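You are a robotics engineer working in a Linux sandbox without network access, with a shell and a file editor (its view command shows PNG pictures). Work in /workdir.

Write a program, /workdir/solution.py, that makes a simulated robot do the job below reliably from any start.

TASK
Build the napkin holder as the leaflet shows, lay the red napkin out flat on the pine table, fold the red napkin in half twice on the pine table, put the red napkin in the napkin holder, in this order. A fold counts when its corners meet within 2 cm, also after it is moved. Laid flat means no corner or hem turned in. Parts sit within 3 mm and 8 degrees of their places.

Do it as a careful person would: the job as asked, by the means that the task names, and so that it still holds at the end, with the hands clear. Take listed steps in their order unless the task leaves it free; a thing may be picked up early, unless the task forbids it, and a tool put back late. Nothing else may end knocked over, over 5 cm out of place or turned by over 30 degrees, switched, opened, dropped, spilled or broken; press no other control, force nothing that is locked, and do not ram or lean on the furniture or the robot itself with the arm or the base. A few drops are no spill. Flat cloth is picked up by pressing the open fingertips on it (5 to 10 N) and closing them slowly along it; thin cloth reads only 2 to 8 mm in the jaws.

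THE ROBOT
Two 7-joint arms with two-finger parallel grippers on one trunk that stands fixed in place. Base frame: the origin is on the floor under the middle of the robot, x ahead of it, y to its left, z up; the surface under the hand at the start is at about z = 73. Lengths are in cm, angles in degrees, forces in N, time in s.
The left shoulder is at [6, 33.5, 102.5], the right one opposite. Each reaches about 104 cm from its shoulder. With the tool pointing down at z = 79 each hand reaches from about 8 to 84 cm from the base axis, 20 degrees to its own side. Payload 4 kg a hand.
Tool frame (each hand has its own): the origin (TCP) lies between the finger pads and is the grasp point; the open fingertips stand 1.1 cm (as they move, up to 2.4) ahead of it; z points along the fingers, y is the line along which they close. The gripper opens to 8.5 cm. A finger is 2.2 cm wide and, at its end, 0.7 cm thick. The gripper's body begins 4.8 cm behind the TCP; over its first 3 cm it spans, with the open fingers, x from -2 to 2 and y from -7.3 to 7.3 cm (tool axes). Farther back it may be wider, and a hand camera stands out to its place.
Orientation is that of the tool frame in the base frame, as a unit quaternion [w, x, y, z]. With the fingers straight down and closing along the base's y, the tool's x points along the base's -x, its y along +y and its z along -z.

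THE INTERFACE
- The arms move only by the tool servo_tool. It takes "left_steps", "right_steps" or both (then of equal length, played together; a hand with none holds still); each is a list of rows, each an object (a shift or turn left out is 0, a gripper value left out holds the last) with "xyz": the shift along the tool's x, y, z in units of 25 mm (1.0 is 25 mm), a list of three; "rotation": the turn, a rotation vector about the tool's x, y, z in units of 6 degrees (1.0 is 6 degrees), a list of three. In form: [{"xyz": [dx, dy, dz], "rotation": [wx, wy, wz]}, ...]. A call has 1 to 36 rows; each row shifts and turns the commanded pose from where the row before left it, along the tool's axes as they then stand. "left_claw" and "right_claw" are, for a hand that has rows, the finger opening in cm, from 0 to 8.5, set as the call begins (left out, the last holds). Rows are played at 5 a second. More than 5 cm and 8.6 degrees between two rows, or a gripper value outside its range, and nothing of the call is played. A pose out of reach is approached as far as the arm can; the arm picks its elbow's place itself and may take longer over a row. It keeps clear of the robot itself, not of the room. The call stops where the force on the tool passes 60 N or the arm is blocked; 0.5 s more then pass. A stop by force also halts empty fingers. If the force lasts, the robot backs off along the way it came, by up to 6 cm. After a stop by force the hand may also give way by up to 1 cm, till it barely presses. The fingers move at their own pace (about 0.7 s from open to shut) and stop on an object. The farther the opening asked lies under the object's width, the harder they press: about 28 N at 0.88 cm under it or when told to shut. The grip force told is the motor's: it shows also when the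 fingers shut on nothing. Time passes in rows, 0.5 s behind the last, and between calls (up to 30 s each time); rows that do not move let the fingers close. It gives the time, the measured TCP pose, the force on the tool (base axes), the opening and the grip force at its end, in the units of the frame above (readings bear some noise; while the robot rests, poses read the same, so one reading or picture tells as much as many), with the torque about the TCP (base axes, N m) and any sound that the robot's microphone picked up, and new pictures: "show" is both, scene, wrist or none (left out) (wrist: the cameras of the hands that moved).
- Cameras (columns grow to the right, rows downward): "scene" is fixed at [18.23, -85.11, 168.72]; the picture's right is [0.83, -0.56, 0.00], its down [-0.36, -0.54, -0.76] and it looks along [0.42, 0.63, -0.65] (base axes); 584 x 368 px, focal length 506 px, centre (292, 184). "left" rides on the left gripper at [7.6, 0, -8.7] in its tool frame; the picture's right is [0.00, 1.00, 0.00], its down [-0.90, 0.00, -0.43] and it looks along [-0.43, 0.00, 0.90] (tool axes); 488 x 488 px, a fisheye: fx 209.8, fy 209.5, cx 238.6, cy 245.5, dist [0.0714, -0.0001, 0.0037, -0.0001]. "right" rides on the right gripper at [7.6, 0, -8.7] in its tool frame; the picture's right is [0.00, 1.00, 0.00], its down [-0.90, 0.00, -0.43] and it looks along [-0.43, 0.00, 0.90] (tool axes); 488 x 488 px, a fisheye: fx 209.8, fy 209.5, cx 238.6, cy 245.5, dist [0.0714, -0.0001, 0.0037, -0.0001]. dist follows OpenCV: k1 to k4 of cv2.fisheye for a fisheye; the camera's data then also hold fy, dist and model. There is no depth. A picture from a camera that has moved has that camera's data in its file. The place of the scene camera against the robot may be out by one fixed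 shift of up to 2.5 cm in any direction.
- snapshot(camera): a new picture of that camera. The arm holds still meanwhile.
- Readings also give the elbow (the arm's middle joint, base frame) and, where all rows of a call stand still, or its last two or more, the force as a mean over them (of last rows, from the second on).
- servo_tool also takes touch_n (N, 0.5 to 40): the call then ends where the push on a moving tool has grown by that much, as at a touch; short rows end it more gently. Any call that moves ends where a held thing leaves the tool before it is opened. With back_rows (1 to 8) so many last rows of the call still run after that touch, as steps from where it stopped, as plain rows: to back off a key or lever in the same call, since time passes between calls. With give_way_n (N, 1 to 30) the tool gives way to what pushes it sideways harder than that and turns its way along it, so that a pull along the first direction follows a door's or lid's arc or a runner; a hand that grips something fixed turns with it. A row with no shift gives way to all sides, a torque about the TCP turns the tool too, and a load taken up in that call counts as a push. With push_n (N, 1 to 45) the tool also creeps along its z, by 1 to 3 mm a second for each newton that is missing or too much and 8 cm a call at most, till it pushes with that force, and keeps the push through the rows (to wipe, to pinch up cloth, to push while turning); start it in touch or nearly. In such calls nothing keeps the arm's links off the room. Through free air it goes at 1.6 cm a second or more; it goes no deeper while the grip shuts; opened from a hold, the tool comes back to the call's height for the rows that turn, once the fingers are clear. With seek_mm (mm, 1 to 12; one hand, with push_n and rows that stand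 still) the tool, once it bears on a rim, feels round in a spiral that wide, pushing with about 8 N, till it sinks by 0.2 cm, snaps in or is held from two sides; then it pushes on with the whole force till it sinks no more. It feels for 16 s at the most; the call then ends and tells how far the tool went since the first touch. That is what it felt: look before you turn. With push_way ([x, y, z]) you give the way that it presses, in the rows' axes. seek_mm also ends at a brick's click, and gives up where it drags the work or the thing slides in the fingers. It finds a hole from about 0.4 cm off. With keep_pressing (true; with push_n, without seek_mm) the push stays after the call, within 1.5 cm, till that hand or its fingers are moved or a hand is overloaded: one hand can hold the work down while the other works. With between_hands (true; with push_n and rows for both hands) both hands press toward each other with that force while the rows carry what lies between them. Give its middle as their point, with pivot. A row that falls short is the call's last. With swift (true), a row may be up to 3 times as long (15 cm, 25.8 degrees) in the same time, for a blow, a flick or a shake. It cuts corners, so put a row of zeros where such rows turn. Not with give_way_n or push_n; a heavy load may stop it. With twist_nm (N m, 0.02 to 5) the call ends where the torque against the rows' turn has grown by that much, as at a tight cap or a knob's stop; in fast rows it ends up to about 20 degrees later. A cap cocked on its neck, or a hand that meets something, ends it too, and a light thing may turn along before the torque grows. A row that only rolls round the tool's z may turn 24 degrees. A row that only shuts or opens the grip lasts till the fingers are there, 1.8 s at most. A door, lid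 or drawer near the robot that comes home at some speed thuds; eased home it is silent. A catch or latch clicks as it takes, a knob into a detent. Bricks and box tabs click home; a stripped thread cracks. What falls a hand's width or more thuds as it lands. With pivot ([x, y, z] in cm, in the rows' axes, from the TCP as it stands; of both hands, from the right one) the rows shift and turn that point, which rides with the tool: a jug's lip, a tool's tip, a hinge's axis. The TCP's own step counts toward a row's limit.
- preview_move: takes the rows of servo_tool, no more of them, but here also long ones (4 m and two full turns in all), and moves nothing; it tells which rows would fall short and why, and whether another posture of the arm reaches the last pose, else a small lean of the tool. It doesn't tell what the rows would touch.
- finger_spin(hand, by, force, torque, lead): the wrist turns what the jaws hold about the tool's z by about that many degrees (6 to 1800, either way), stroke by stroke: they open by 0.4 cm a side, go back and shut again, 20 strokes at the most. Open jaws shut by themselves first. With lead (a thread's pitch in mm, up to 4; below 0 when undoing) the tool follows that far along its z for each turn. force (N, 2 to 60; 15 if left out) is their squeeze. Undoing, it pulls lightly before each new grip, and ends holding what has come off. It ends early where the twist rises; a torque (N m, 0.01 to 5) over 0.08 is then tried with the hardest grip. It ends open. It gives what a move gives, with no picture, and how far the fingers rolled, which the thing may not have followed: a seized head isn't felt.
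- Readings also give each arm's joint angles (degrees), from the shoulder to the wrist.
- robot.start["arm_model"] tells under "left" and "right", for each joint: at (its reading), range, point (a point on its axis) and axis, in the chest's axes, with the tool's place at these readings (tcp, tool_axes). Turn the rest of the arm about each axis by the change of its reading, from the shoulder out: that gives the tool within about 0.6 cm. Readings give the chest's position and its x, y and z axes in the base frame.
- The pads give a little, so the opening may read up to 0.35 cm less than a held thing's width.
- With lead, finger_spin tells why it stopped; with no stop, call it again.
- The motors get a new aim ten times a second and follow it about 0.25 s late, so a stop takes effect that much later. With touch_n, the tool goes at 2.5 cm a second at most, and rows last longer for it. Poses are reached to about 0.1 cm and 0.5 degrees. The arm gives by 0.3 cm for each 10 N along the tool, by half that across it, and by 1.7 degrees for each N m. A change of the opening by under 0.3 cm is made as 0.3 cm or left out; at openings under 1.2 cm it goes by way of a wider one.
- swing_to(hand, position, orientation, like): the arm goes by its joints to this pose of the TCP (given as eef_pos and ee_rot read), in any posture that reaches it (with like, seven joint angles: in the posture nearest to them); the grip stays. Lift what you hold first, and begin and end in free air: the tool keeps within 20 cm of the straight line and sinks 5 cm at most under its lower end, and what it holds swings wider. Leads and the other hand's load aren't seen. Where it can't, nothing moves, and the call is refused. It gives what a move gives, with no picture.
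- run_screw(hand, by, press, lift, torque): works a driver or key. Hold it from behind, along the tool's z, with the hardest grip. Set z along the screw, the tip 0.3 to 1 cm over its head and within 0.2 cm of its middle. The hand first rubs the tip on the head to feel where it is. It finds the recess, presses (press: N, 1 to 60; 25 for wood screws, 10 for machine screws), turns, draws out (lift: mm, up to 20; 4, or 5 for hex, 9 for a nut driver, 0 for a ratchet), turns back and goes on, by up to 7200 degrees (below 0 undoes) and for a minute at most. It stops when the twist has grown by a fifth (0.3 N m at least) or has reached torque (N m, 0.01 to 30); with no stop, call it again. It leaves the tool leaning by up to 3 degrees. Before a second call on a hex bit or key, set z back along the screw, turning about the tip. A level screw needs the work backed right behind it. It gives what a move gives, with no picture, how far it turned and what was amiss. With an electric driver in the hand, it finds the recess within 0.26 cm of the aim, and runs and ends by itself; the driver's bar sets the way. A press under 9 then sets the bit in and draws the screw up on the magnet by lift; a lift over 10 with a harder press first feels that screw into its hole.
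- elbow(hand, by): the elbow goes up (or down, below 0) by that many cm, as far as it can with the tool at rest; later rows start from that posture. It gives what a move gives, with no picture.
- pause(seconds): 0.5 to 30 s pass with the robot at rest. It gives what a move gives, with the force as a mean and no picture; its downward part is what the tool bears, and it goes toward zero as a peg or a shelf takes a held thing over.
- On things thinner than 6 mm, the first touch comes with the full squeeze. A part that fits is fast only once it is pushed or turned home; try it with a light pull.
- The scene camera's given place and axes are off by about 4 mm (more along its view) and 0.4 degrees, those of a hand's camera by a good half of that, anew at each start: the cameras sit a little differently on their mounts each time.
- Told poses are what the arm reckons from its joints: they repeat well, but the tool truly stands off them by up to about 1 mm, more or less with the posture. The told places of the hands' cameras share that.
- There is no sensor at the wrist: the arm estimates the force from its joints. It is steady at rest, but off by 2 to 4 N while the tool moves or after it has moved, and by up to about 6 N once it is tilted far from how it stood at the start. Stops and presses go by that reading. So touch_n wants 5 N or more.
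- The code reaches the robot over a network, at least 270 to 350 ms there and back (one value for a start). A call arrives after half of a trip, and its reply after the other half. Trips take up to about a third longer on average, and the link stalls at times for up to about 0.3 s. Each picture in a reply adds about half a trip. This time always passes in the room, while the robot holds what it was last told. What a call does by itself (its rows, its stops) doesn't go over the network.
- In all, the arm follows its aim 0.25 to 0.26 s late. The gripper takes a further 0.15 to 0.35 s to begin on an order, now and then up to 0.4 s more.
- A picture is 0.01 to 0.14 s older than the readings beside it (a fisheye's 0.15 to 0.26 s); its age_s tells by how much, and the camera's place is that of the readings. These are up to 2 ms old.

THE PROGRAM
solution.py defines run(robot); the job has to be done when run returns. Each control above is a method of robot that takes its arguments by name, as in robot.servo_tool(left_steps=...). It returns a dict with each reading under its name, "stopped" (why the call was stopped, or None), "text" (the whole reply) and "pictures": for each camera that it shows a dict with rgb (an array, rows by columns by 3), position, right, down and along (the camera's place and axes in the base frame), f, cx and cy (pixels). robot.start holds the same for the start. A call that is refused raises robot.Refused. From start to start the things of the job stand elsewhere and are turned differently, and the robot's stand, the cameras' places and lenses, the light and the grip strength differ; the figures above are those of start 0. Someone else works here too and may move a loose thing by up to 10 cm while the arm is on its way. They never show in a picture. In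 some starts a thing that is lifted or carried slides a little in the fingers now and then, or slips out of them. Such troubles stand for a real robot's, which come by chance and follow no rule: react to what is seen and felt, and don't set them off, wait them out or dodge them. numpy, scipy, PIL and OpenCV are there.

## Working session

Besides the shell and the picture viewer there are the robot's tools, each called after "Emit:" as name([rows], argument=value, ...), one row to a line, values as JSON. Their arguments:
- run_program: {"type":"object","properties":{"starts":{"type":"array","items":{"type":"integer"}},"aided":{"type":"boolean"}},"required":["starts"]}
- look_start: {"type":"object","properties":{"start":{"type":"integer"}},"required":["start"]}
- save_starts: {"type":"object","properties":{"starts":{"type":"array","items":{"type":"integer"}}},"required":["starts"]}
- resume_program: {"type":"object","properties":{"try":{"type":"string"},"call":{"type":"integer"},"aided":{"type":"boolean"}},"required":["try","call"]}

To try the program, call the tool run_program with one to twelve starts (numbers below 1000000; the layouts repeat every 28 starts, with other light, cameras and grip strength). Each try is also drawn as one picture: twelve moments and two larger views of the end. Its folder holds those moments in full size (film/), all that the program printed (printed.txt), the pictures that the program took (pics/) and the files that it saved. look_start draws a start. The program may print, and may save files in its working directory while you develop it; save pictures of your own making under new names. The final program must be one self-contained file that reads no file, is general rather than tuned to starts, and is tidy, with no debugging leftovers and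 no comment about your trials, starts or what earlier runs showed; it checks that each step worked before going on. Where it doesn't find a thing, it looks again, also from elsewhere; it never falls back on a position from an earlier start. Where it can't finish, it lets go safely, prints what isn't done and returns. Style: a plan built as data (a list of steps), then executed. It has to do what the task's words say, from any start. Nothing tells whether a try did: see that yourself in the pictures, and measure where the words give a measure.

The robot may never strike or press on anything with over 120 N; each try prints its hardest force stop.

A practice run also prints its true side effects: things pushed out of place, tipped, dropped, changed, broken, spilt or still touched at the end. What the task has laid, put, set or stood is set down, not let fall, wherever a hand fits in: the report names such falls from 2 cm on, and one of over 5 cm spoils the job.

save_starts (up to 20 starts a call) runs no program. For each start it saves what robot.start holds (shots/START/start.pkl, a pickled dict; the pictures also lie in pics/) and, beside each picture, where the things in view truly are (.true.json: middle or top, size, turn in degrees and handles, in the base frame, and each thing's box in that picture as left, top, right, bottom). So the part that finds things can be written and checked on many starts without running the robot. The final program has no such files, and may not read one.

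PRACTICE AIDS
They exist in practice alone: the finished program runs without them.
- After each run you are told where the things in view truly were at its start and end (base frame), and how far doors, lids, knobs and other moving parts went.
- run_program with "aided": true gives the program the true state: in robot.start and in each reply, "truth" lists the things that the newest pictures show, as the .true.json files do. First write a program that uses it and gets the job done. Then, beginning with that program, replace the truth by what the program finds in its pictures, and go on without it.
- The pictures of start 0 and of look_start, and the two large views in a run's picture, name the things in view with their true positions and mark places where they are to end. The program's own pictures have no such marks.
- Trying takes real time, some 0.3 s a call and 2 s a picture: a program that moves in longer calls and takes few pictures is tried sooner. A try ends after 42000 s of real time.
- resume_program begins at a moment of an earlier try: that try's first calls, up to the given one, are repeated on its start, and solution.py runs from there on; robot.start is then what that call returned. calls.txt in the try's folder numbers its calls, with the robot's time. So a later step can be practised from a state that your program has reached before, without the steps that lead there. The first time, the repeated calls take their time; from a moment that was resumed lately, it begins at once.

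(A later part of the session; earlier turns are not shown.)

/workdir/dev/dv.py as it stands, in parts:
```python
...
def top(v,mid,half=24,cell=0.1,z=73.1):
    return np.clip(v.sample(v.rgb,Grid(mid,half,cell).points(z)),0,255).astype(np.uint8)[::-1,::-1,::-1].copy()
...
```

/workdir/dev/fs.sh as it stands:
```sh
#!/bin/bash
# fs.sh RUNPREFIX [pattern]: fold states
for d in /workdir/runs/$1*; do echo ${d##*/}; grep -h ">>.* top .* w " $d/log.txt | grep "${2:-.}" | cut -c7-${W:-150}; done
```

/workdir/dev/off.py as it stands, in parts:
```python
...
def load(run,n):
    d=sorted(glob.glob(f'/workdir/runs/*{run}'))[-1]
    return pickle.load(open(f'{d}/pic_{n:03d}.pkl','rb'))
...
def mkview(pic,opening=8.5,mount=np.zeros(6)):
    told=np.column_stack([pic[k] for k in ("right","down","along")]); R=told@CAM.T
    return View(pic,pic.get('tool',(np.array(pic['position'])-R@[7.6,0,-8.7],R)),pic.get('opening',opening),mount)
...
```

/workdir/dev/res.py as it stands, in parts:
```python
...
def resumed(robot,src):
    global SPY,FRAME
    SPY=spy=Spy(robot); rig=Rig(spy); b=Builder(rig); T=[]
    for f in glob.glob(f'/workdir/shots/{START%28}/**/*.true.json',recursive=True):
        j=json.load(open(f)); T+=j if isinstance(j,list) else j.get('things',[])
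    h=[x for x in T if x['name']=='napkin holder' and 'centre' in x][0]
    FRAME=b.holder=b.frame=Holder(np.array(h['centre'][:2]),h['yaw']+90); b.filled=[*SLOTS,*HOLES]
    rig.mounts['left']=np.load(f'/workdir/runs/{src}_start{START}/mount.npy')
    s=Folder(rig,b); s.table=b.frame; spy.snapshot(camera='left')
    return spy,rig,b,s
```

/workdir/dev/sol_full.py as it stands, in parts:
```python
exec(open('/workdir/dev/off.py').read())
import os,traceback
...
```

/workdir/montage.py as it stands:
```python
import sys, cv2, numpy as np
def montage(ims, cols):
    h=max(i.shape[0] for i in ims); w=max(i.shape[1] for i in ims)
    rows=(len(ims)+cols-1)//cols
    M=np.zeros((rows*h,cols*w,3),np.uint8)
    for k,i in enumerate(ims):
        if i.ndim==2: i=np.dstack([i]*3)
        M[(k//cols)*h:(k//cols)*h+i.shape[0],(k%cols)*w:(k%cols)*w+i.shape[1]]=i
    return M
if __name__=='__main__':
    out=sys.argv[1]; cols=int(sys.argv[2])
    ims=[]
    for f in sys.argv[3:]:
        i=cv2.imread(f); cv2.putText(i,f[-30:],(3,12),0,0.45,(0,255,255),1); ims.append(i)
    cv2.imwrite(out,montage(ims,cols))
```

```bash
cd /workdir && dev/fs.sh 042 '>> \(F1\|held\|F2\|back\|clamped\)'; cat dev/dv.py
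```

```text
042_start0
F1 71 0-3 -0.1 0.2 0.0 | 1-2 0.3 0.2 0.1 top 74.1 w [8.47, 3.52]
clamped 91 0-3 -0.0 0.2 0.3 | 1-2 0.3 0.2 0.1 top 75.4 w [0.2, 3.52]
heldA 94 max 1.2 at -16.9 29.9 : -0.3 -0.1 1.0 | 0.4 -0.1 0.2 | 0.2 -0.3 0.1 | -0.3 0.4 0.9 top 75.9 w [0.2, 3.52]
back 97 0-3 0.0 0.0 0.2 | 1-2 0.4 0.3 0.1 top 75.4 w [0.2, 3.52]
heldB 100 0-3 -0.0 -0.6 0.3 | 1-2 0.2 0.2 0.1 top 75.8 w [0.2, 3.52]
back 103 0-3 -0.1 0.1 0.1 | 1-2 0.3 0.2 0.1 top 75.6 w [0.2, 3.52]
heldC 106 max 12.7 at -14.6 26.3 : -2.5 5.2 2.0 | 2.6 -5.4 0.2 | 2.4 -5.7 0.1 | -2.5 5.9 1.9 top 75.8 w [0.2, 3.52]
back 109 0-3 -0.1 0.1 0.1 | 1-2 0.2 0.1 0.1 top 75.5 w [0.2, 3.52]
heldD 112 max 2.5 at -16.5 30.4 : -0.8 -0.8 1.0 | 1.1 0.6 0.2 | 0.8 0.5 0.1 | -1.1 -0.3 0.9 top 75.9 w [0.2, 3.52]
F2 118 max 2.5 at -16.4 30.1 : -0.8 -0.9 0.3 | 1.0 0.7 0.2 | 0.8 0.5 0.1 | -0.9 -0.4 0.4 top 74.5 w [8.53, 3.52]
042_start10
F1 73 0-3 0.2 0.4 0.0 | 1-2 0.2 0.3 0.1 top 74.0 w [8.51, 3.52]
clamped 93 0-3 0.3 0.2 0.6 | 1-2 0.2 0.3 0.1 top 75.4 w [0.19, 3.52]
heldA 96 max 1.9 at -17.7 30.4 : 0.2 0.1 1.6 | 0.0 -0.3 0.2 | -0.1 -0.5 0.1 | -0.1 0.7 1.6 top 75.5 w [0.19, 3.52]
back 99 0-3 0.3 0.3 0.2 | 1-2 0.2 0.2 0.1 top 75.6 w [0.19, 3.52]
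heldB 102 max 11.7 at -17.3 26.6 : -0.7 5.7 2.0 | 1.0 -5.4 0.2 | 1.0 -5.7 0.1 | -1.2 5.5 2.2 top 76.4 w [0.19, 3.52]
back 105 0-3 0.3 0.3 0.5 | 1-2 0.1 0.3 0.1 top 75.5 w [0.19, 3.52]
heldC 108 max 2.0 at -17.4 30.4 : -0.5 -0.0 1.3 | 0.6 -0.1 0.2 | 0.6 -0.2 0.1 | -0.7 0.3 1.5 top 76.2 w [0.19, 3.52]
back 111 0-3 0.3 0.2 0.3 | 1-2 -0.0 0.2 0.1 top 75.4 w [0.19, 3.52]
heldD 114 max 3.3 at -17.8 30.7 : -0.1 -0.4 1.5 | 1.0 -0.0 0.2 | 1.0 -0.1 0.1 | -1.8 0.6 1.7 top 76.3 w [0.19, 3.52]
F2 120 max 1.5 at -17.4 30.4 : -0.4 -0.4 0.3 | 0.6 0.1 0.2 | 0.6 -0.1 0.1 | -0.8 0.3 0.4 top 74.7 w [8.51, 3.52]
042_start12
F1 73 0-3 0.4 -0.2 0.6 | 1-2 -0.0 0.1 0.1 top 74.5 w [8.48, 3.52]
clamped 93 0-3 0.6 -0.4 0.5 | 1-2 0.1 0.2 0.1 top 75.3 w [0.2, 3.52]
heldB 96 max 2.2 at -18.3 30.3 : 0.1 -0.2 1.8 | 0.2 0.1 0.2 | 0.0 -0.0 0.1 | -0.3 0.1 2.3 top 75.7 w [0.2, 3.52]
back 99 0-3 0.5 -0.3 0.6 | 1-2 0.2 0.1 0.1 top 75.6 w [0.2, 3.52]
heldC 102 max 2.2 at -18.3 30.4 : 0.0 -0.1 1.7 | 0.3 0.1 0.2 | 0.1 -0.0 0.1 | -0.4 0.1 2.2 top 75.5 w [0.2, 3.52]
back 105 0-3 0.5 -0.4 0.5 | 1-2 0.1 0.1 0.1 top 75.5 w [0.2, 3.52]
heldD 108 max 2.2 at -18.3 30.4 : 0.0 -0.3 1.6 | 0.2 0.2 0.2 | 0.2 0.1 0.1 | -0.4 0.0 2.2 top 75.6 w [0.2, 3.52]
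back 111 0-3 0.5 -0.4 0.5 | 1-2 0.1 0.1 0.1 top 75.5 w [0.2, 3.52]
heldA 114 max 2.1 at -18.4 30.5 : -0.0 -0.2 1.6 | 0.3 0.1 0.2 | 0.2 0.0 0.1 | -0.5 0.1 2.1 top 75.5 w [0.2, 3.52]
F2 120 max 1.0 at -18.3 30.2 : -0.1 -0.3 0.1 | 0.3 0.4 0.1 | 0.1 0.2 0.1 | -0.4 -0.3 0.5 top 74.4 w [8.53, 3.52]
042_start17
F1 71 0-3 0.3 0.1 0.0 | 1-2 0.2 0.2 0.0 top 74.2 w [8.53, 3.48]
clamped 91 0-3 0.4 0.0 0.0 | 1-2 0.2 0.2 0.1 top 75.4 w [0.19, 3.48]
heldC 94 max 1.5 at -18.6 29.4 : -0.5 0.3 0.5 | 0.7 -0.1 0.2 | 0.5 -0.3 0.1 | -0.7 0.2 0.7 top 75.6 w [0.19, 3.48]
back 97 0-3 0.4 -0.1 0.1 | 1-2 0.2 0.2 0.1 top 75.5 w [0.19, 3.48]
heldD 100 max 5.0 at -19.5 30.1 : 0.6 -0.8 0.8 | 1.4 0.2 0.2 | 1.3 -0.0 0.2 | -3.3 0.6 1.7 top 76.7 w [0.19, 3.48]
back 103 0-3 0.5 -0.2 0.4 | 1-2 0.2 0.2 0.1 top 75.5 w [0.19, 3.48]
heldA 106 max 1.4 at -18.6 29.7 : -0.2 0.0 0.7 | 0.5 -0.1 0.2 | 0.3 -0.2 0.1 | -0.7 0.2 0.8 top 75.6 w [0.19, 3.48]
back 109 0-3 0.5 -0.2 0.2 | 1-2 0.1 0.2 0.1 top 75.6 w [0.19, 3.48]
heldB 112 max 14.1 at -19.4 26.5 : 0.0 6.0 4.1 | 1.5 -6.2 0.3 | 1.7 -5.9 0.2 | -3.2 6.1 5.2 top 78.2 w [0.19, 3.48]
F2 122 0-3 0.8 -1.7 0.0 | 1-2 -0.3 -0.3 0.1 top 75.2 w [8.53, 3.48]
042_start20
F1 71 0-3 0.1 0.4 0.8 | 1-2 0.9 0.6 0.0 top 74.3 w [8.48, 3.48]
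clamped 91 0-3 0.5 -0.0 1.0 | 1-2 0.9 0.6 0.0 top 75.4 w [0.2, 3.48]
heldD 94 max 1.8 at -18.4 29.8 : -0.0 -0.3 1.1 | 0.4 0.2 0.1 | -0.2 -0.3 0.1 | -0.2 0.4 1.8 top 75.6 w [0.2, 3.48]
back 97 0-3 0.4 -0.2 0.9 | 1-2 0.6 0.6 0.0 top 75.4 w [0.2, 3.48]
heldA 100 max 1.8 at -18.3 29.6 : 0.1 -0.1 1.1 | 0.4 -0.0 0.1 | -0.2 -0.5 0.1 | -0.3 0.6 1.6 top 75.7 w [0.2, 3.48]
back 103 0-3 0.4 -0.2 0.9 | 1-2 0.5 0.5 0.0 top 75.5 w [0.2, 3.48]
heldB 106 max 14.8 at -19.0 24.3 : 0.9 7.2 2.9 | -0.3 -6.9 0.1 | -0.6 -7.3 0.1 | -0.0 7.0 3.5 top 76.8 w [0.2, 3.48]
back 109 0-3 0.5 -0.3 0.9 | 1-2 0.3 0.5 0.0 top 75.5 w [0.2, 3.48]
heldC 112 0-3 0.5 -0.5 -0.5 | 1-2 0.4 0.5 0.0 top 76.9 w [0.2, 3.48]
F2 122 0-3 0.1 -0.2 0.7 | 1-2 0.3 0.5 0.0 top 76.0 w [8.53, 3.48]
042_start22
F1 71 0-3 0.5 0.0 0.3 | 1-2 0.3 0.3 0.1 top 74.3 w [8.51, 3.46]
clamped 91 0-3 0.7 0.0 0.4 | 1-2 0.4 0.3 0.1 top 75.4 w [0.2, 3.46]
heldC 94 0-3 0.5 0.2 -1.1 | 1-2 0.3 0.3 0.1 top 76.5 w [0.2, 3.46]
back 97 0-3 0.5 -0.1 0.3 | 1-2 0.3 0.4 0.1 top 75.5 w [0.2, 3.46]
heldD 100 max 1.6 at -18.5 30.1 : 0.4 -0.1 1.1 | -0.1 -0.1 0.2 | -0.3 -0.4 0.1 | -0.0 0.6 1.4 top 78.9 w [0.2, 3.46]
back 103 0-3 0.5 -0.2 0.3 | 1-2 0.3 0.4 0.1 top 75.5 w [0.2, 3.46]
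heldA 106 max 2.1 at -18.3 30.1 : 0.6 0.4 1.1 | -0.2 -0.4 0.2 | -0.5 -0.7 0.1 | 0.0 0.7 1.6 top 75.7 w [0.2, 3.46]
back 109 0-3 0.6 -0.2 0.4 | 1-2 0.2 0.4 0.1 top 75.5 w [0.2, 3.46]
heldB 112 0-3 0.6 0.6 -0.8 | 1-2 0.3 0.3 0.1 top 76.8 w [0.2, 3.46]
F2 120 0-3 0.5 0.3 -0.7 | 1-2 0.3 0.2 0.1 top 76.2 w [8.51, 3.46]
042_start23
F1 77 0-3 0.3 0.2 0.1 | 1-2 0.2 0.4 0.0 top 74.2 w [8.51, 3.53]
clamped 97 0-3 0.4 0.0 0.6 | 1-2 0.3 0.4 0.0 top 75.4 w [0.2, 3.53]
heldA 100 max 2.4 at -18.1 31.8 : 0.1 0.3 1.8 | 0.2 -0.3 0.1 | -0.0 -0.7 0.1 | -0.3 0.8 2.0 top 75.6 w [0.2, 3.53]
back 103 0-3 0.5 -0.1 0.8 | 1-2 0.2 0.4 0.0 top 75.6 w [0.2, 3.53]
heldB 106 max 11.3 at -18.5 29.2 : 0.5 4.7 3.4 | -0.0 -5.0 0.1 | -0.1 -5.2 0.1 | -0.4 5.4 4.0 top 78.0 w [0.2, 3.53]
back 109 0-3 0.6 -0.2 1.1 | 1-2 0.1 0.3 0.0 top 75.4 w [0.2, 3.53]
heldC 112 0-3 1.5 -1.0 -0.8 | 1-2 0.1 0.3 0.0 top 78.2 w [0.2, 3.53]
back 115 0-3 0.6 -0.4 1.0 | 1-2 0.1 0.3 0.0 top 75.6 w [0.2, 3.53]
heldD 118 max 2.7 at -17.5 32.6 : -0.7 -0.5 1.9 | 0.9 0.4 0.2 | 0.8 0.1 0.1 | -1.1 -0.1 1.9 top 75.8 w [0.2, 3.53]
F2 124 max 2.0 at -17.4 32.4 : -0.6 -0.7 0.1 | 0.8 0.6 0.2 | 0.7 0.3 0.1 | -1.0 -0.3 0.3 top 74.8 w [8.51, 3.53]
042_start25
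F1 75 0-3 -0.3 -0.4 1.4 | 1-2 0.7 0.4 0.0 top 74.5 w [8.52, 3.48]
clamped 95 0-3 -0.1 -0.6 1.4 | 1-2 0.7 0.4 0.0 top 75.4 w [0.2, 3.48]
heldB 98 0-3 0.2 -1.0 -1.6 | 1-2 0.6 0.4 0.0 top 77.9 w [0.2, 3.48]
back 101 0-3 -0.1 -0.6 1.6 | 1-2 0.6 0.4 0.0 top 75.4 w [0.2, 3.48]
heldC 104 max 14.7 at -16.8 26.1 : -2.8 6.8 1.0 | 2.7 -6.6 0.1 | 2.2 -7.0 0.1 | -2.2 6.7 2.7 top 77.0 w [0.2, 3.48]
back 107 0-3 -0.2 -0.7 1.6 | 1-2 0.6 0.4 0.0 top 75.4 w [0.2, 3.48]
heldD 110 max 1.8 at -17.8 30.6 : -0.7 -0.5 0.1 | 0.9 0.4 0.2 | 0.3 0.2 0.1 | -0.5 -0.1 1.1 top 75.7 w [0.2, 3.48]
back 113 0-3 2.2 -0.0 1.5 | 1-2 0.5 0.3 0.0 top 75.4 w [0.2, 3.48]
heldA 116 max 1.9 at -17.8 30.6 : -0.6 -0.5 0.1 | 0.9 0.5 0.2 | 0.4 0.2 0.1 | -0.7 -0.1 0.9 top 75.5 w [0.2, 3.48]
F2 122 max 1.8 at -17.7 29.7 : -0.5 -0.5 0.1 | 0.9 0.5 0.2 | 0.3 0.1 0.1 | -0.7 -0.1 0.6 top 74.9 w [8.52, 3.48]
042_start5
F1 73 0-3 0.2 0.1 0.5 | 1-2 0.3 0.4 0.0 top 73.9 w [8.51, 3.47]
clamped 93 0-3 0.4 0.1 0.3 | 1-2 0.4 0.3 0.0 top 75.3 w [0.2, 3.47]
heldB 96 0-3 2.3 -2.5 0.3 | 1-2 0.4 0.3 0.0 top 79.7 w [0.2, 3.47]
back 99 0-3 0.3 0.1 0.7 | 1-2 0.4 0.3 0.0 top 75.4 w [0.2, 3.47]
heldC 102 max 1.8 at -17.8 29.5 : -0.0 0.2 0.8 | 0.3 -0.3 0.2 | -0.1 -0.6 0.1 | -0.1 0.7 1.4 top 75.7 w [0.2, 3.47]
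back 105 0-3 0.3 0.0 0.5 | 1-2 0.4 0.4 0.0 top 75.3 w [0.2, 3.47]
heldD 108 max 9.0 at -19.2 30.8 : 0.9 -1.3 0.4 | 1.5 -1.2 0.2 | 1.3 -1.5 0.1 | -3.7 3.9 5.3 top 78.3 w [0.2, 3.47]
back 111 0-3 0.3 0.0 0.4 | 1-2 0.3 0.4 0.0 top 75.5 w [0.2, 3.47]
heldA 114 max 1.5 at -17.9 29.6 : -0.1 -0.2 0.7 | 0.5 -0.0 0.2 | 0.2 -0.4 0.1 | -0.5 0.6 1.0 top 75.5 w [0.2, 3.47]
F2 120 max 1.2 at -17.7 29.0 : -0.1 -0.1 0.5 | 0.4 -0.1 0.2 | 0.1 -0.4 0.1 | -0.3 0.6 0.6 top 74.5 w [8.51, 3.47]
042_start6
F1 165 0-1 0.3 -0.5 0.0 | 3-2 -0.5 -0.5 0.2 top 74.6 w [8.51, 3.53]
clamped 185 0-1 0.4 -0.5 0.2 | 3-2 -0.5 -0.5 0.2 top 75.1 w [0.19, 3.53]
heldC 188 max 2.9 at -18.3 30.5 : 0.2 0.3 1.7 | 0.0 0.7 2.6 | 0.1 -0.2 0.1 | -0.3 -0.8 0.2 top 75.6 w [0.19, 3.53]
back 191 0-1 0.4 -0.2 -0.2 | 3-2 -0.4 -0.4 0.2 top 75.3 w [0.19, 3.53]
heldD 194 max 2.8 at -18.3 30.6 : 0.2 0.1 2.0 | -0.1 0.6 2.8 | 0.1 -0.2 0.1 | -0.3 -0.6 0.3 top 75.8 w [0.19, 3.53]
back 197 0-1 0.3 -0.2 -0.1 | 3-2 -0.4 -0.4 0.2 top 75.2 w [0.19, 3.53]
heldA 200 max 2.4 at -18.2 30.6 : 0.3 0.3 1.8 | -0.0 0.5 2.4 | 0.1 -0.1 0.1 | -0.3 -0.6 0.3 top 75.5 w [0.19, 3.53]
back 203 0-1 0.4 -0.3 -0.1 | 3-2 -0.3 -0.4 0.2 top 75.4 w [0.19, 3.53]
heldB 206 max 2.9 at -18.1 30.6 : 0.2 0.3 1.9 | -0.1 0.7 2.8 | 0.1 -0.2 0.1 | -0.2 -0.7 0.3 top 75.8 w [0.19, 3.53]
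F2 212 max 0.9 at -18.1 30.2 : 0.3 0.2 0.8 | -0.1 0.1 0.9 | 0.0 0.1 0.1 | -0.3 -0.4 0.3 top 74.7 w [8.47, 3.53]
042_start8
F1 73 0-3 0.5 0.1 0.0 | 1-2 1.0 0.7 0.0 top 74.4 w [8.51, 3.47]
clamped 93 0-3 0.6 0.2 0.1 | 1-2 1.1 0.7 0.0 top 75.6 w [0.2, 3.47]
heldD 96 max 1.4 at -18.5 29.9 : 0.4 -0.1 1.0 | 0.4 0.1 0.1 | -0.6 -0.5 0.1 | -0.2 0.5 0.9 top 75.9 w [0.2, 3.47]
back 99 0-3 0.5 -0.0 0.0 | 1-2 1.0 0.6 0.0 top 75.6 w [0.2, 3.47]
heldA 102 max 1.5 at -18.5 30.0 : 0.5 0.1 1.0 | 0.2 -0.0 0.1 | -0.6 -0.5 0.1 | -0.1 0.4 1.1 top 76.0 w [0.2, 3.47]
back 105 0-3 0.6 -0.0 0.1 | 1-2 0.8 0.5 0.0 top 75.8 w [0.2, 3.47]
heldB 108 max 12.0 at -18.1 27.3 : 0.0 5.8 3.1 | 0.6 -5.3 0.1 | -0.1 -5.8 0.1 | -0.5 5.3 3.2 top 78.0 w [0.2, 3.47]
back 111 0-3 0.6 -0.0 0.0 | 1-2 0.7 0.5 0.0 top 75.5 w [0.2, 3.47]
heldC 114 max 8.8 at -17.9 27.5 : -0.2 4.2 1.9 | 0.9 -3.8 0.1 | 0.2 -4.4 0.1 | -0.9 4.1 1.9 top 78.6 w [0.2, 3.47]
F2 124 max 9.5 at -17.7 26.6 : -0.2 4.5 1.8 | 0.8 -4.3 0.1 | 0.2 -4.8 0.1 | -0.8 4.6 1.9 top 76.2 w [8.51, 3.47]
042_start9
F1 73 0-3 0.5 -0.5 0.0 | 1-2 -1.7 -1.2 -1.7 top 75.1 w [8.51, 3.46]
clamped 93 0-3 0.6 -0.6 0.4 | 1-2 -1.8 -1.1 -1.7 top 75.1 w [0.2, 3.46]
heldD 96 max 3.2 at -16.3 31.2 : 0.9 0.2 1.4 | -1.9 -0.7 0.2 | 0.6 0.3 0.8 | 0.4 0.2 1.8 top 75.5 w [0.2, 3.46]
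back 99 0-3 0.6 -0.6 0.4 | 1-2 -1.9 -1.1 -1.5 top 75.4 w [0.2, 3.46]
heldA 102 max 2.8 at -16.2 31.2 : 0.7 0.2 1.3 | -1.7 -0.6 0.3 | 0.7 0.2 0.8 | 0.2 0.1 1.7 top 75.5 w [0.2, 3.46]
back 105 0-3 0.6 -0.5 0.4 | 1-2 -1.8 -0.9 -1.4 top 75.2 w [0.2, 3.46]
heldB 108 max 2.8 at -16.1 31.4 : 0.8 0.1 1.5 | -1.7 -0.6 0.3 | 0.6 0.3 0.9 | 0.3 0.1 2.0 top 75.7 w [0.2, 3.46]
back 111 0-3 0.6 -0.4 0.3 | 1-2 -1.8 -0.9 -1.2 top 75.0 w [0.2, 3.46]
heldC 114 max 2.7 at -16.0 31.5 : 0.8 0.1 1.5 | -1.6 -0.5 0.4 | 0.5 0.3 0.8 | 0.3 0.1 1.9 top 75.6 w [0.2, 3.46]
F2 120 max 2.6 at -15.9 31.1 : 0.8 0.0 0.1 | -1.7 -0.4 0.2 | 0.5 0.4 0.1 | 0.3 -0.0 0.4 top 74.8 w [8.51, 3.46]
# development helpers: loads the sources, logs every call to log.txt
import glob, time, pickle
for _f in sorted(glob.glob('/workdir/src/*.py')): exec(compile(open(_f).read(),_f,'exec'))
class Spy:
    def __init__(s,robot):
        s._r=robot; s.start=robot.start; s.Refused=robot.Refused; s.truth=robot.start.get('truth'); s.n=0; s.t0=time.time(); s.f=open('log.txt','w')
        for c in HANDS:
            if c not in s.start['pictures']: s.start['pictures'][c]=s.snapshot(camera=c)['pictures'][c]
    def say(s,*a): print(*a,file=s.f,flush=True)
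    def things(s,name): return [t for t in s.truth or [] if name in t['name']]
    def nap(s): return s.things('red napkin')[0]
    def corners(s): return np.array(s.nap()['own_corners'])
    def __getattr__(s,name):
        def f(**kw):
            r=getattr(s._r,name)(**kw); s.n+=1
            if r.get('truth'):
                names={t['name'] for t in r['truth']}
                s.truth=r['truth']+[t for t in s.truth or [] if t['name'] not in names]
            hs=[h for h in HANDS if h+'_steps' in kw or kw.get('hand')==h]
            o={k:(len(v) if k.endswith('steps') else np.round(v,2).tolist() if not isinstance(v,(str,bool)) else v) for k,v in kw.items()}
            if 'left_eef_pos' in r: s.reading=r
            if 'clock' in r:
                s.say(s.n,name[:5],o,'t',r['clock'],'real',round(time.time()-s.t0),(r['stopped'] or '')[:90],*[f"| {h[0]} {r[h+'_eef_pos']} w {r[h+'_width']} g {r[h+'_grip_force']} F {r[h+'_contact_force']} j {np.round(r[h+'_joint angles']).astype(int).tolist()}" for h in hs],*['## '+l[:200] for l in r['text'].split('\n') if not l.startswith(('clock','left_','right_','chest','left joints allow','right joints allow','stopped in row'))])
            else: s.say(s.n,name,o,r['text'][:200])
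            if r['pictures']:
                s.last=r['pictures']
                for c,p in r['pictures'].items():
                    if c!='scene' and 'left_eef_pos' in r:
                        w,x,y,z=r[c+'_ee_rot']; p['tool']=(np.array(r[c+'_eef_pos']),Rotation.from_quat([x,y,z,w]).as_matrix()); p['opening']=r[c+'_width']
                pickle.dump((r['pictures'],r.get('truth')),open(f'pic_{s.n:03d}.pkl','wb'))
            return r
        return f
def shot(spy,cam='scene',tag=''):
    r=spy.snapshot(camera=cam)
    if spy.things('red napkin'):
        c=spy.corners(); d=lambda a,b:round(norm(c[a]-c[b]),1)
        print(spy.n,tag,c.tolist(),spy.nap()['lies_open'],'top',spy.nap()['top_z'],'sides',d(0,1),d(1,2),d(2,3),d(3,0),'diag',d(0,2),d(1,3))
    return r['pictures'][cam]
SPY=None
def dbg(*a):
    if SPY: SPY.say('   >>',*a)
def top(v,mid,half=24,cell=0.1,z=73.1):
    return np.clip(v.sample(v.rgb,Grid(mid,half,cell).points(z)),0,255).astype(np.uint8)[::-1,::-1,::-1].copy()
def _P(xy): return tuple(int(round(x)) for x in (LAST['n']-LAST['g'].cells(xy))[::-1])
LAST={}
def draw(sp,v,half=24,mid=None,truth=None,tag=''):
    mid=sp.middle if mid is None else mid
    g=Grid(mid,half,0.125); im=top(v,mid,half,0.125); LAST.update(g=g,n=g.shape[0]-1,im=im); P=_P
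    for c in sp.points:
        col=(0,255,0) if c.plain>0.4 else (255,200,0)
        if c.plain>0.08: cv2.putText(im,f'{c.plain:.2f}',P(c.point(-2,-2)),0,0.45,col,1)
    for k,c in enumerate(truth if truth is not None else []): cv2.circle(im,P(c),2,(255,0,0),-1); cv2.putText(im,str(k),P(c),0,0.45,(255,255,255),1)
    a,b=sp.shortfall(); cv2.putText(im,f'{tag} {sp.area/SIDE**2:.2f} s{norm(a-b):.1f}',(4,16),0,0.55,(255,255,255),2)
    return im
def dbg_look(sp,v):
    if not SPY or sp.area<30: return
    np.save('mount.npy',v.mount)
    t=SPY.things('red napkin'); c=SPY.corners() if t else None
    im=draw(sp,v,truth=c,tag=f"{SPY.n} {t[0]['lies_open'] if t else ''}"); LAST['f']=f'top_{SPY.n:03d}.png'; cv2.imwrite(LAST['f'],im)
    if t:
        d=lambda a,b:round(norm(c[a]-c[b]),1)
        dbg('look',SPY.n,t[0]['lies_open'],'top',t[0]['top_z'],'err',corner_errors(c),'box',np.round(sp.lengths,1),np.round(sp.dents,1),'short',round(norm(np.subtract(*sp.shortfall())),1))
def dbg_pair(pair):
    if not SPY: return
    for h in pair: cv2.line(LAST['im'],_P(h.point-1.75*h.closing),_P(h.point+1.75*h.closing),(0,255,255),2)
    cv2.imwrite(LAST['f'],LAST['im'])
def dev_builder(rig,spy,built=False):
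    b=Builder(rig); rig.call('snapshot',camera='scene'); h=[t for t in spy.truth if t['name']=='napkin holder' and 'centre' in t][0]
    b.holder=b.frame=Holder(np.array(h['centre'][:2]),h['yaw']+90)
    if not built: rig.follow({'right':[PARK['right']]}); b.find_holder('left')
    b.filled=[*SLOTS,*HOLES]; globals()['FRAME']=b.frame
    return b
def dbg_scene(tag):
    if not SPY or not SPY.truth: return
    SPY.snapshot(camera='scene'); r=SPY.reading; c=SPY.corners(); o=[]
    for h in HANDS:
        w,x,y,z=r[h+'_ee_rot']; R=Rotation.from_quat([x,y,z,w]).as_matrix(); l=(c-r[h+'_eef_pos'])@R-(0,0,2.45); k=np.linalg.norm(l,axis=1).argmin(); o+=[int(k),np.round(l[k],1).tolist()]
    dbg(tag,SPY.n,*o,'z',c[:,2].tolist())
def corner_errors(c):
    """each corner's distance from the square that the best three (or two) fit"""
    best=None
    for k in range(4):
        w=unit((c[(k+1)%4]-c[k])[:2]); m=(c[k]+c[(k+1)%4])[:2]/2; n=across(w); n=n*np.sign((c.mean(0)[:2]-m)@n)
        q=np.roll([m-w*SIDE/2,m+w*SIDE/2,m+w*SIDE/2+n*SIDE,m-w*SIDE/2+n*SIDE],k,0); e=np.linalg.norm(np.c_[q,[73.1]*4]-c,axis=1)
        if best is None or e.sum()<best.sum(): best=e
    return np.round(best,1).tolist()
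def fold_state():
    c=SPY.corners(); l=np.c_[FRAME.local(c),c[:,2]-73]; D=np.linalg.norm(c[:,None]-c,axis=-1); f=lambda a:' '.join(f'{x:.1f}' for x in a)
    if D.max()<15: m=l.mean(0)*(1,1,0); return f'max {D.max():.1f} at {f(m[:2])} : '+' | '.join(f(x) for x in l-m)
    ps=((0,1),(3,2)) if D[0,1]<D[0,3] else ((0,3),(1,2))
    return ' | '.join(f'{a}-{b} {f(l[a]-l[b])}' for a,b in ps)
def dbg_fold(tag,snap=True):
    if not SPY or not SPY.truth: return
    if snap: SPY.snapshot(camera='scene')
    dbg(tag,SPY.n,fold_state(),'top',SPY.nap()['top_z'],'w',[SPY.reading[h+'_width'] for h in HANDS] if 'reading' in SPY.__dict__ else '')
def dbg_view(tag=None):
    if not SPY: return
    SPY.snapshot(camera='left')
    if tag: dbg_fold(tag,0)
def dbg_end(spy):
    spy.snapshot(camera='scene'); h=named(spy.truth,'napkin holder')[0]
    print('SEATED',sum(abs(t['foot_top_z'][0]-75)<0.15 and t['tilt']<3 for t in named(spy.truth,'fence')+named(spy.truth,'tree')),fold_state()[:24])
```

```bash
cd /workdir && cat dev/off.py dev/show.py; python dev/show.py 042_start17 4 1 94 100 106 112; cp v/a.png v/b.png; python dev/show.py 042_start5 4 1 102 108 114 120
```

```text
# offline helpers
exec(open('/workdir/dev/dv.py').read())
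import sys; sys.path.insert(0,'/workdir')
from montage import montage
def load(run,n):
    d=sorted(glob.glob(f'/workdir/runs/*{run}'))[-1]
    return pickle.load(open(f'{d}/pic_{n:03d}.pkl','rb'))
def named(t,name): return [x for x in t if name in x['name'] and 'centre' in x and 'leaflet' not in x['name']]
def bgr(a): return np.clip(a,0,255).astype(np.uint8)[...,::-1].copy()
STARTS=[2,5,6,7,8,13,16,20,22,25,26,27]

CAM=np.array([[0,1,0],[-0.903,0,-0.43],[-0.43,0,0.903]]).T
def mkview(pic,opening=8.5,mount=np.zeros(6)):
    told=np.column_stack([pic[k] for k in ("right","down","along")]); R=told@CAM.T
    return View(pic,pic.get('tool',(np.array(pic['position'])-R@[7.6,0,-8.7],R)),pic.get('opening',opening),mount)
def centre(p): return p.points([0,0,2.1 if p.shape is FENCE else 3.2])
def cmp(p,t):
    ts=named(t,p.shape.name); b=min(ts,key=lambda x:norm(centre(p)-x['centre']))
    dy=wrap(heading(p.axes[:,0])-b['yaw'],180) if p.shape is FENCE else 0
    return f"{np.round(centre(p)-b['centre'],1).tolist()} y{dy:.0f} t{p.tilt:.0f}/{b['tilt']} m{p.match:.2f}"
def overlay(v,parts):
    im=cv2.resize(bgr(v.rgb),None,fx=2,fy=2)
    for p in parts:
        s=cv2.resize(silhouette(v,p,np.zeros(2,int),np.array([488,488])),None,fx=2,fy=2)
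        cs,_=cv2.findContours((s>0.5).astype(np.uint8),cv2.RETR_LIST,cv2.CHAIN_APPROX_NONE); cv2.drawContours(im,cs,-1,(255,0,255),1)
    return im
# show.py RUN|last cols scale n1 n2 ... : montage of the pictures of those calls
import sys,glob,pickle,cv2,numpy as np
sys.path.insert(0,'/workdir'); from montage import montage
run=sorted(glob.glob('/workdir/runs/*'+(sys.argv[1] if sys.argv[1]!='last' else '')+'*'))[-1]
cols=int(sys.argv[2]); sc=float(sys.argv[3]); ims=[]
fs=sorted(glob.glob(run+'/pic_*.pkl'))
want=sys.argv[4:]
for f in fs:
    n=int(f[-7:-4])
    if want and not any((int(w.split('-')[0])<=n<=int(w.split('-')[-1])) for w in want): continue
    for c,p in pickle.load(open(f,'rb'))[0].items():
        i=cv2.resize(p['rgb'][...,::-1],None,fx=sc,fy=sc,interpolation=cv2.INTER_AREA if sc<1 else cv2.INTER_CUBIC); cv2.putText(i,f'{n} {c}',(3,14),0,0.5,(0,255,255),1); ims.append(i)
cv2.imwrite('/workdir/v/a.png',montage(ims,cols)); print(run,len(ims))
/workdir/runs/042_start17 4
/workdir/runs/042_start5 4
```

View /workdir/v/b.png

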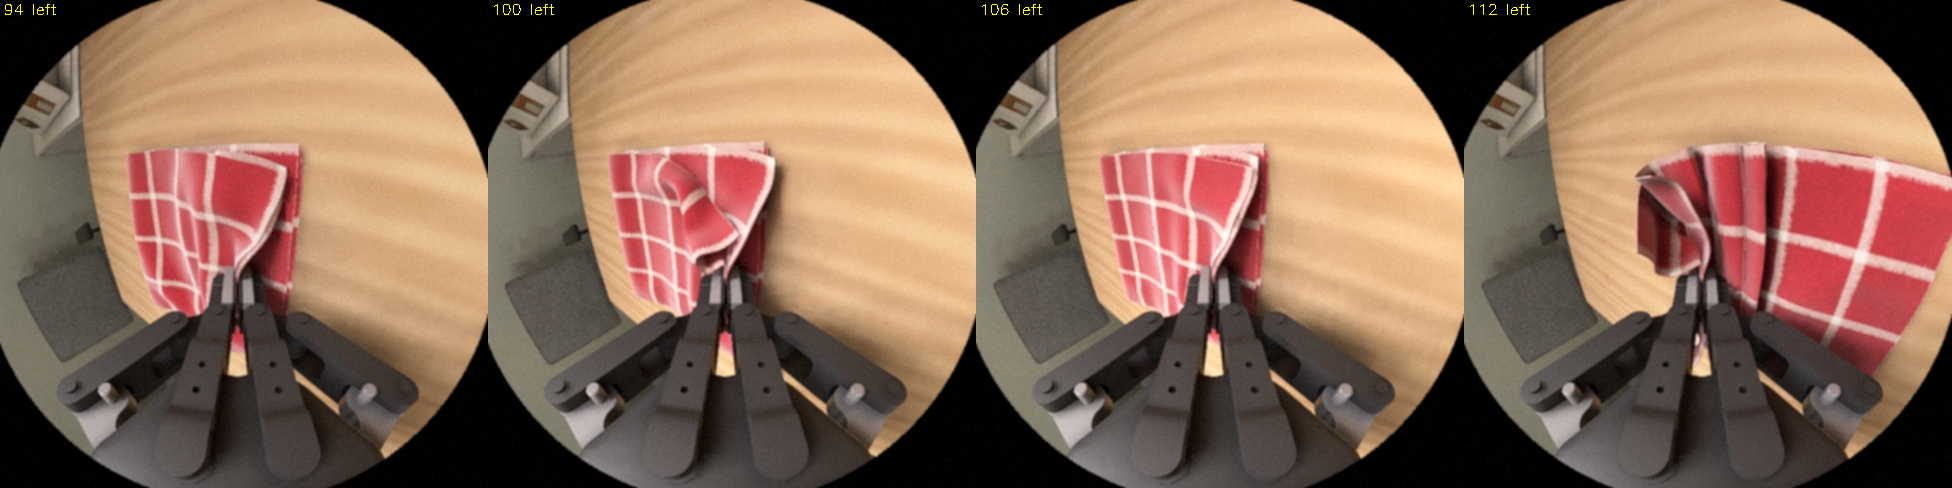

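```bash
cd /workdir && cat > dev/t_f2.py <<'E'
exec(open('/workdir/dev/off.py').read())
import re
run=sys.argv[1]; tag=sys.argv[2]; ims=[]
for d in sorted(glob.glob(f'/workdir/runs/{run}_*')):
    for l in open(d+'/log.txt'):
        m=re.match(rf'\s+>> {tag} (\d+) (.*)',l)
        if not m: continue
        n=int(m[1]); pics,t=pickle.load(open(f'{d}/pic_{n:03d}.pkl','rb')); v=mkview(pics['left'],mount=np.load(d+'/mount.npy'))
        nap=[x for x in t if 'red napkin' in x['name']][0]
        im=top(v,np.array(nap['centre'][:2]),float(sys.argv[3]) if len(sys.argv)>3 else 11,float(sys.argv[4]) if len(sys.argv)>4 else 0.06,73.35 if tag!='END' else 76.2)
        cv2.putText(im,d.split('start')[-1]+f' {n} '+m[2][:8],(3,14),0,0.5,(255,0,0),1); ims.append(im)
cv2.imwrite('/workdir/v/a.png',montage(ims,4)); print(len(ims))
E
python dev/t_f2.py 042 heldA; cp v/a.png v/b.png; python dev/t_f2.py 042 F2; grep -h '>> band' runs/042*/log.txt | tr '\n' ';'
```

```text
12
12
   >> band 1.0 1.0 25.8;   >> band 1.0 1.0 25.5;   >> band 1.0 1.0 29.0;   >> band 1.0 1.0 29.0;   >> band 1.0 1.0 29.0;   >> band 1.0 1.0 29.0;   >> band 1.0 1.0 29.0;   >> band 1.0 1.0 29.0;   >> band 1.0 1.0 29.0;   >> band 0.91 1.0 17.2;   >> band 0.85 1.0 17.7;   >> band 0.87 1.0 15.7;   >> band 1.0 1.0 29.0;   >> band 1.0 1.0 29.7;   >> band 0.96 1.0 29.0;   >> band 1.0 1.0 25.3;
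```

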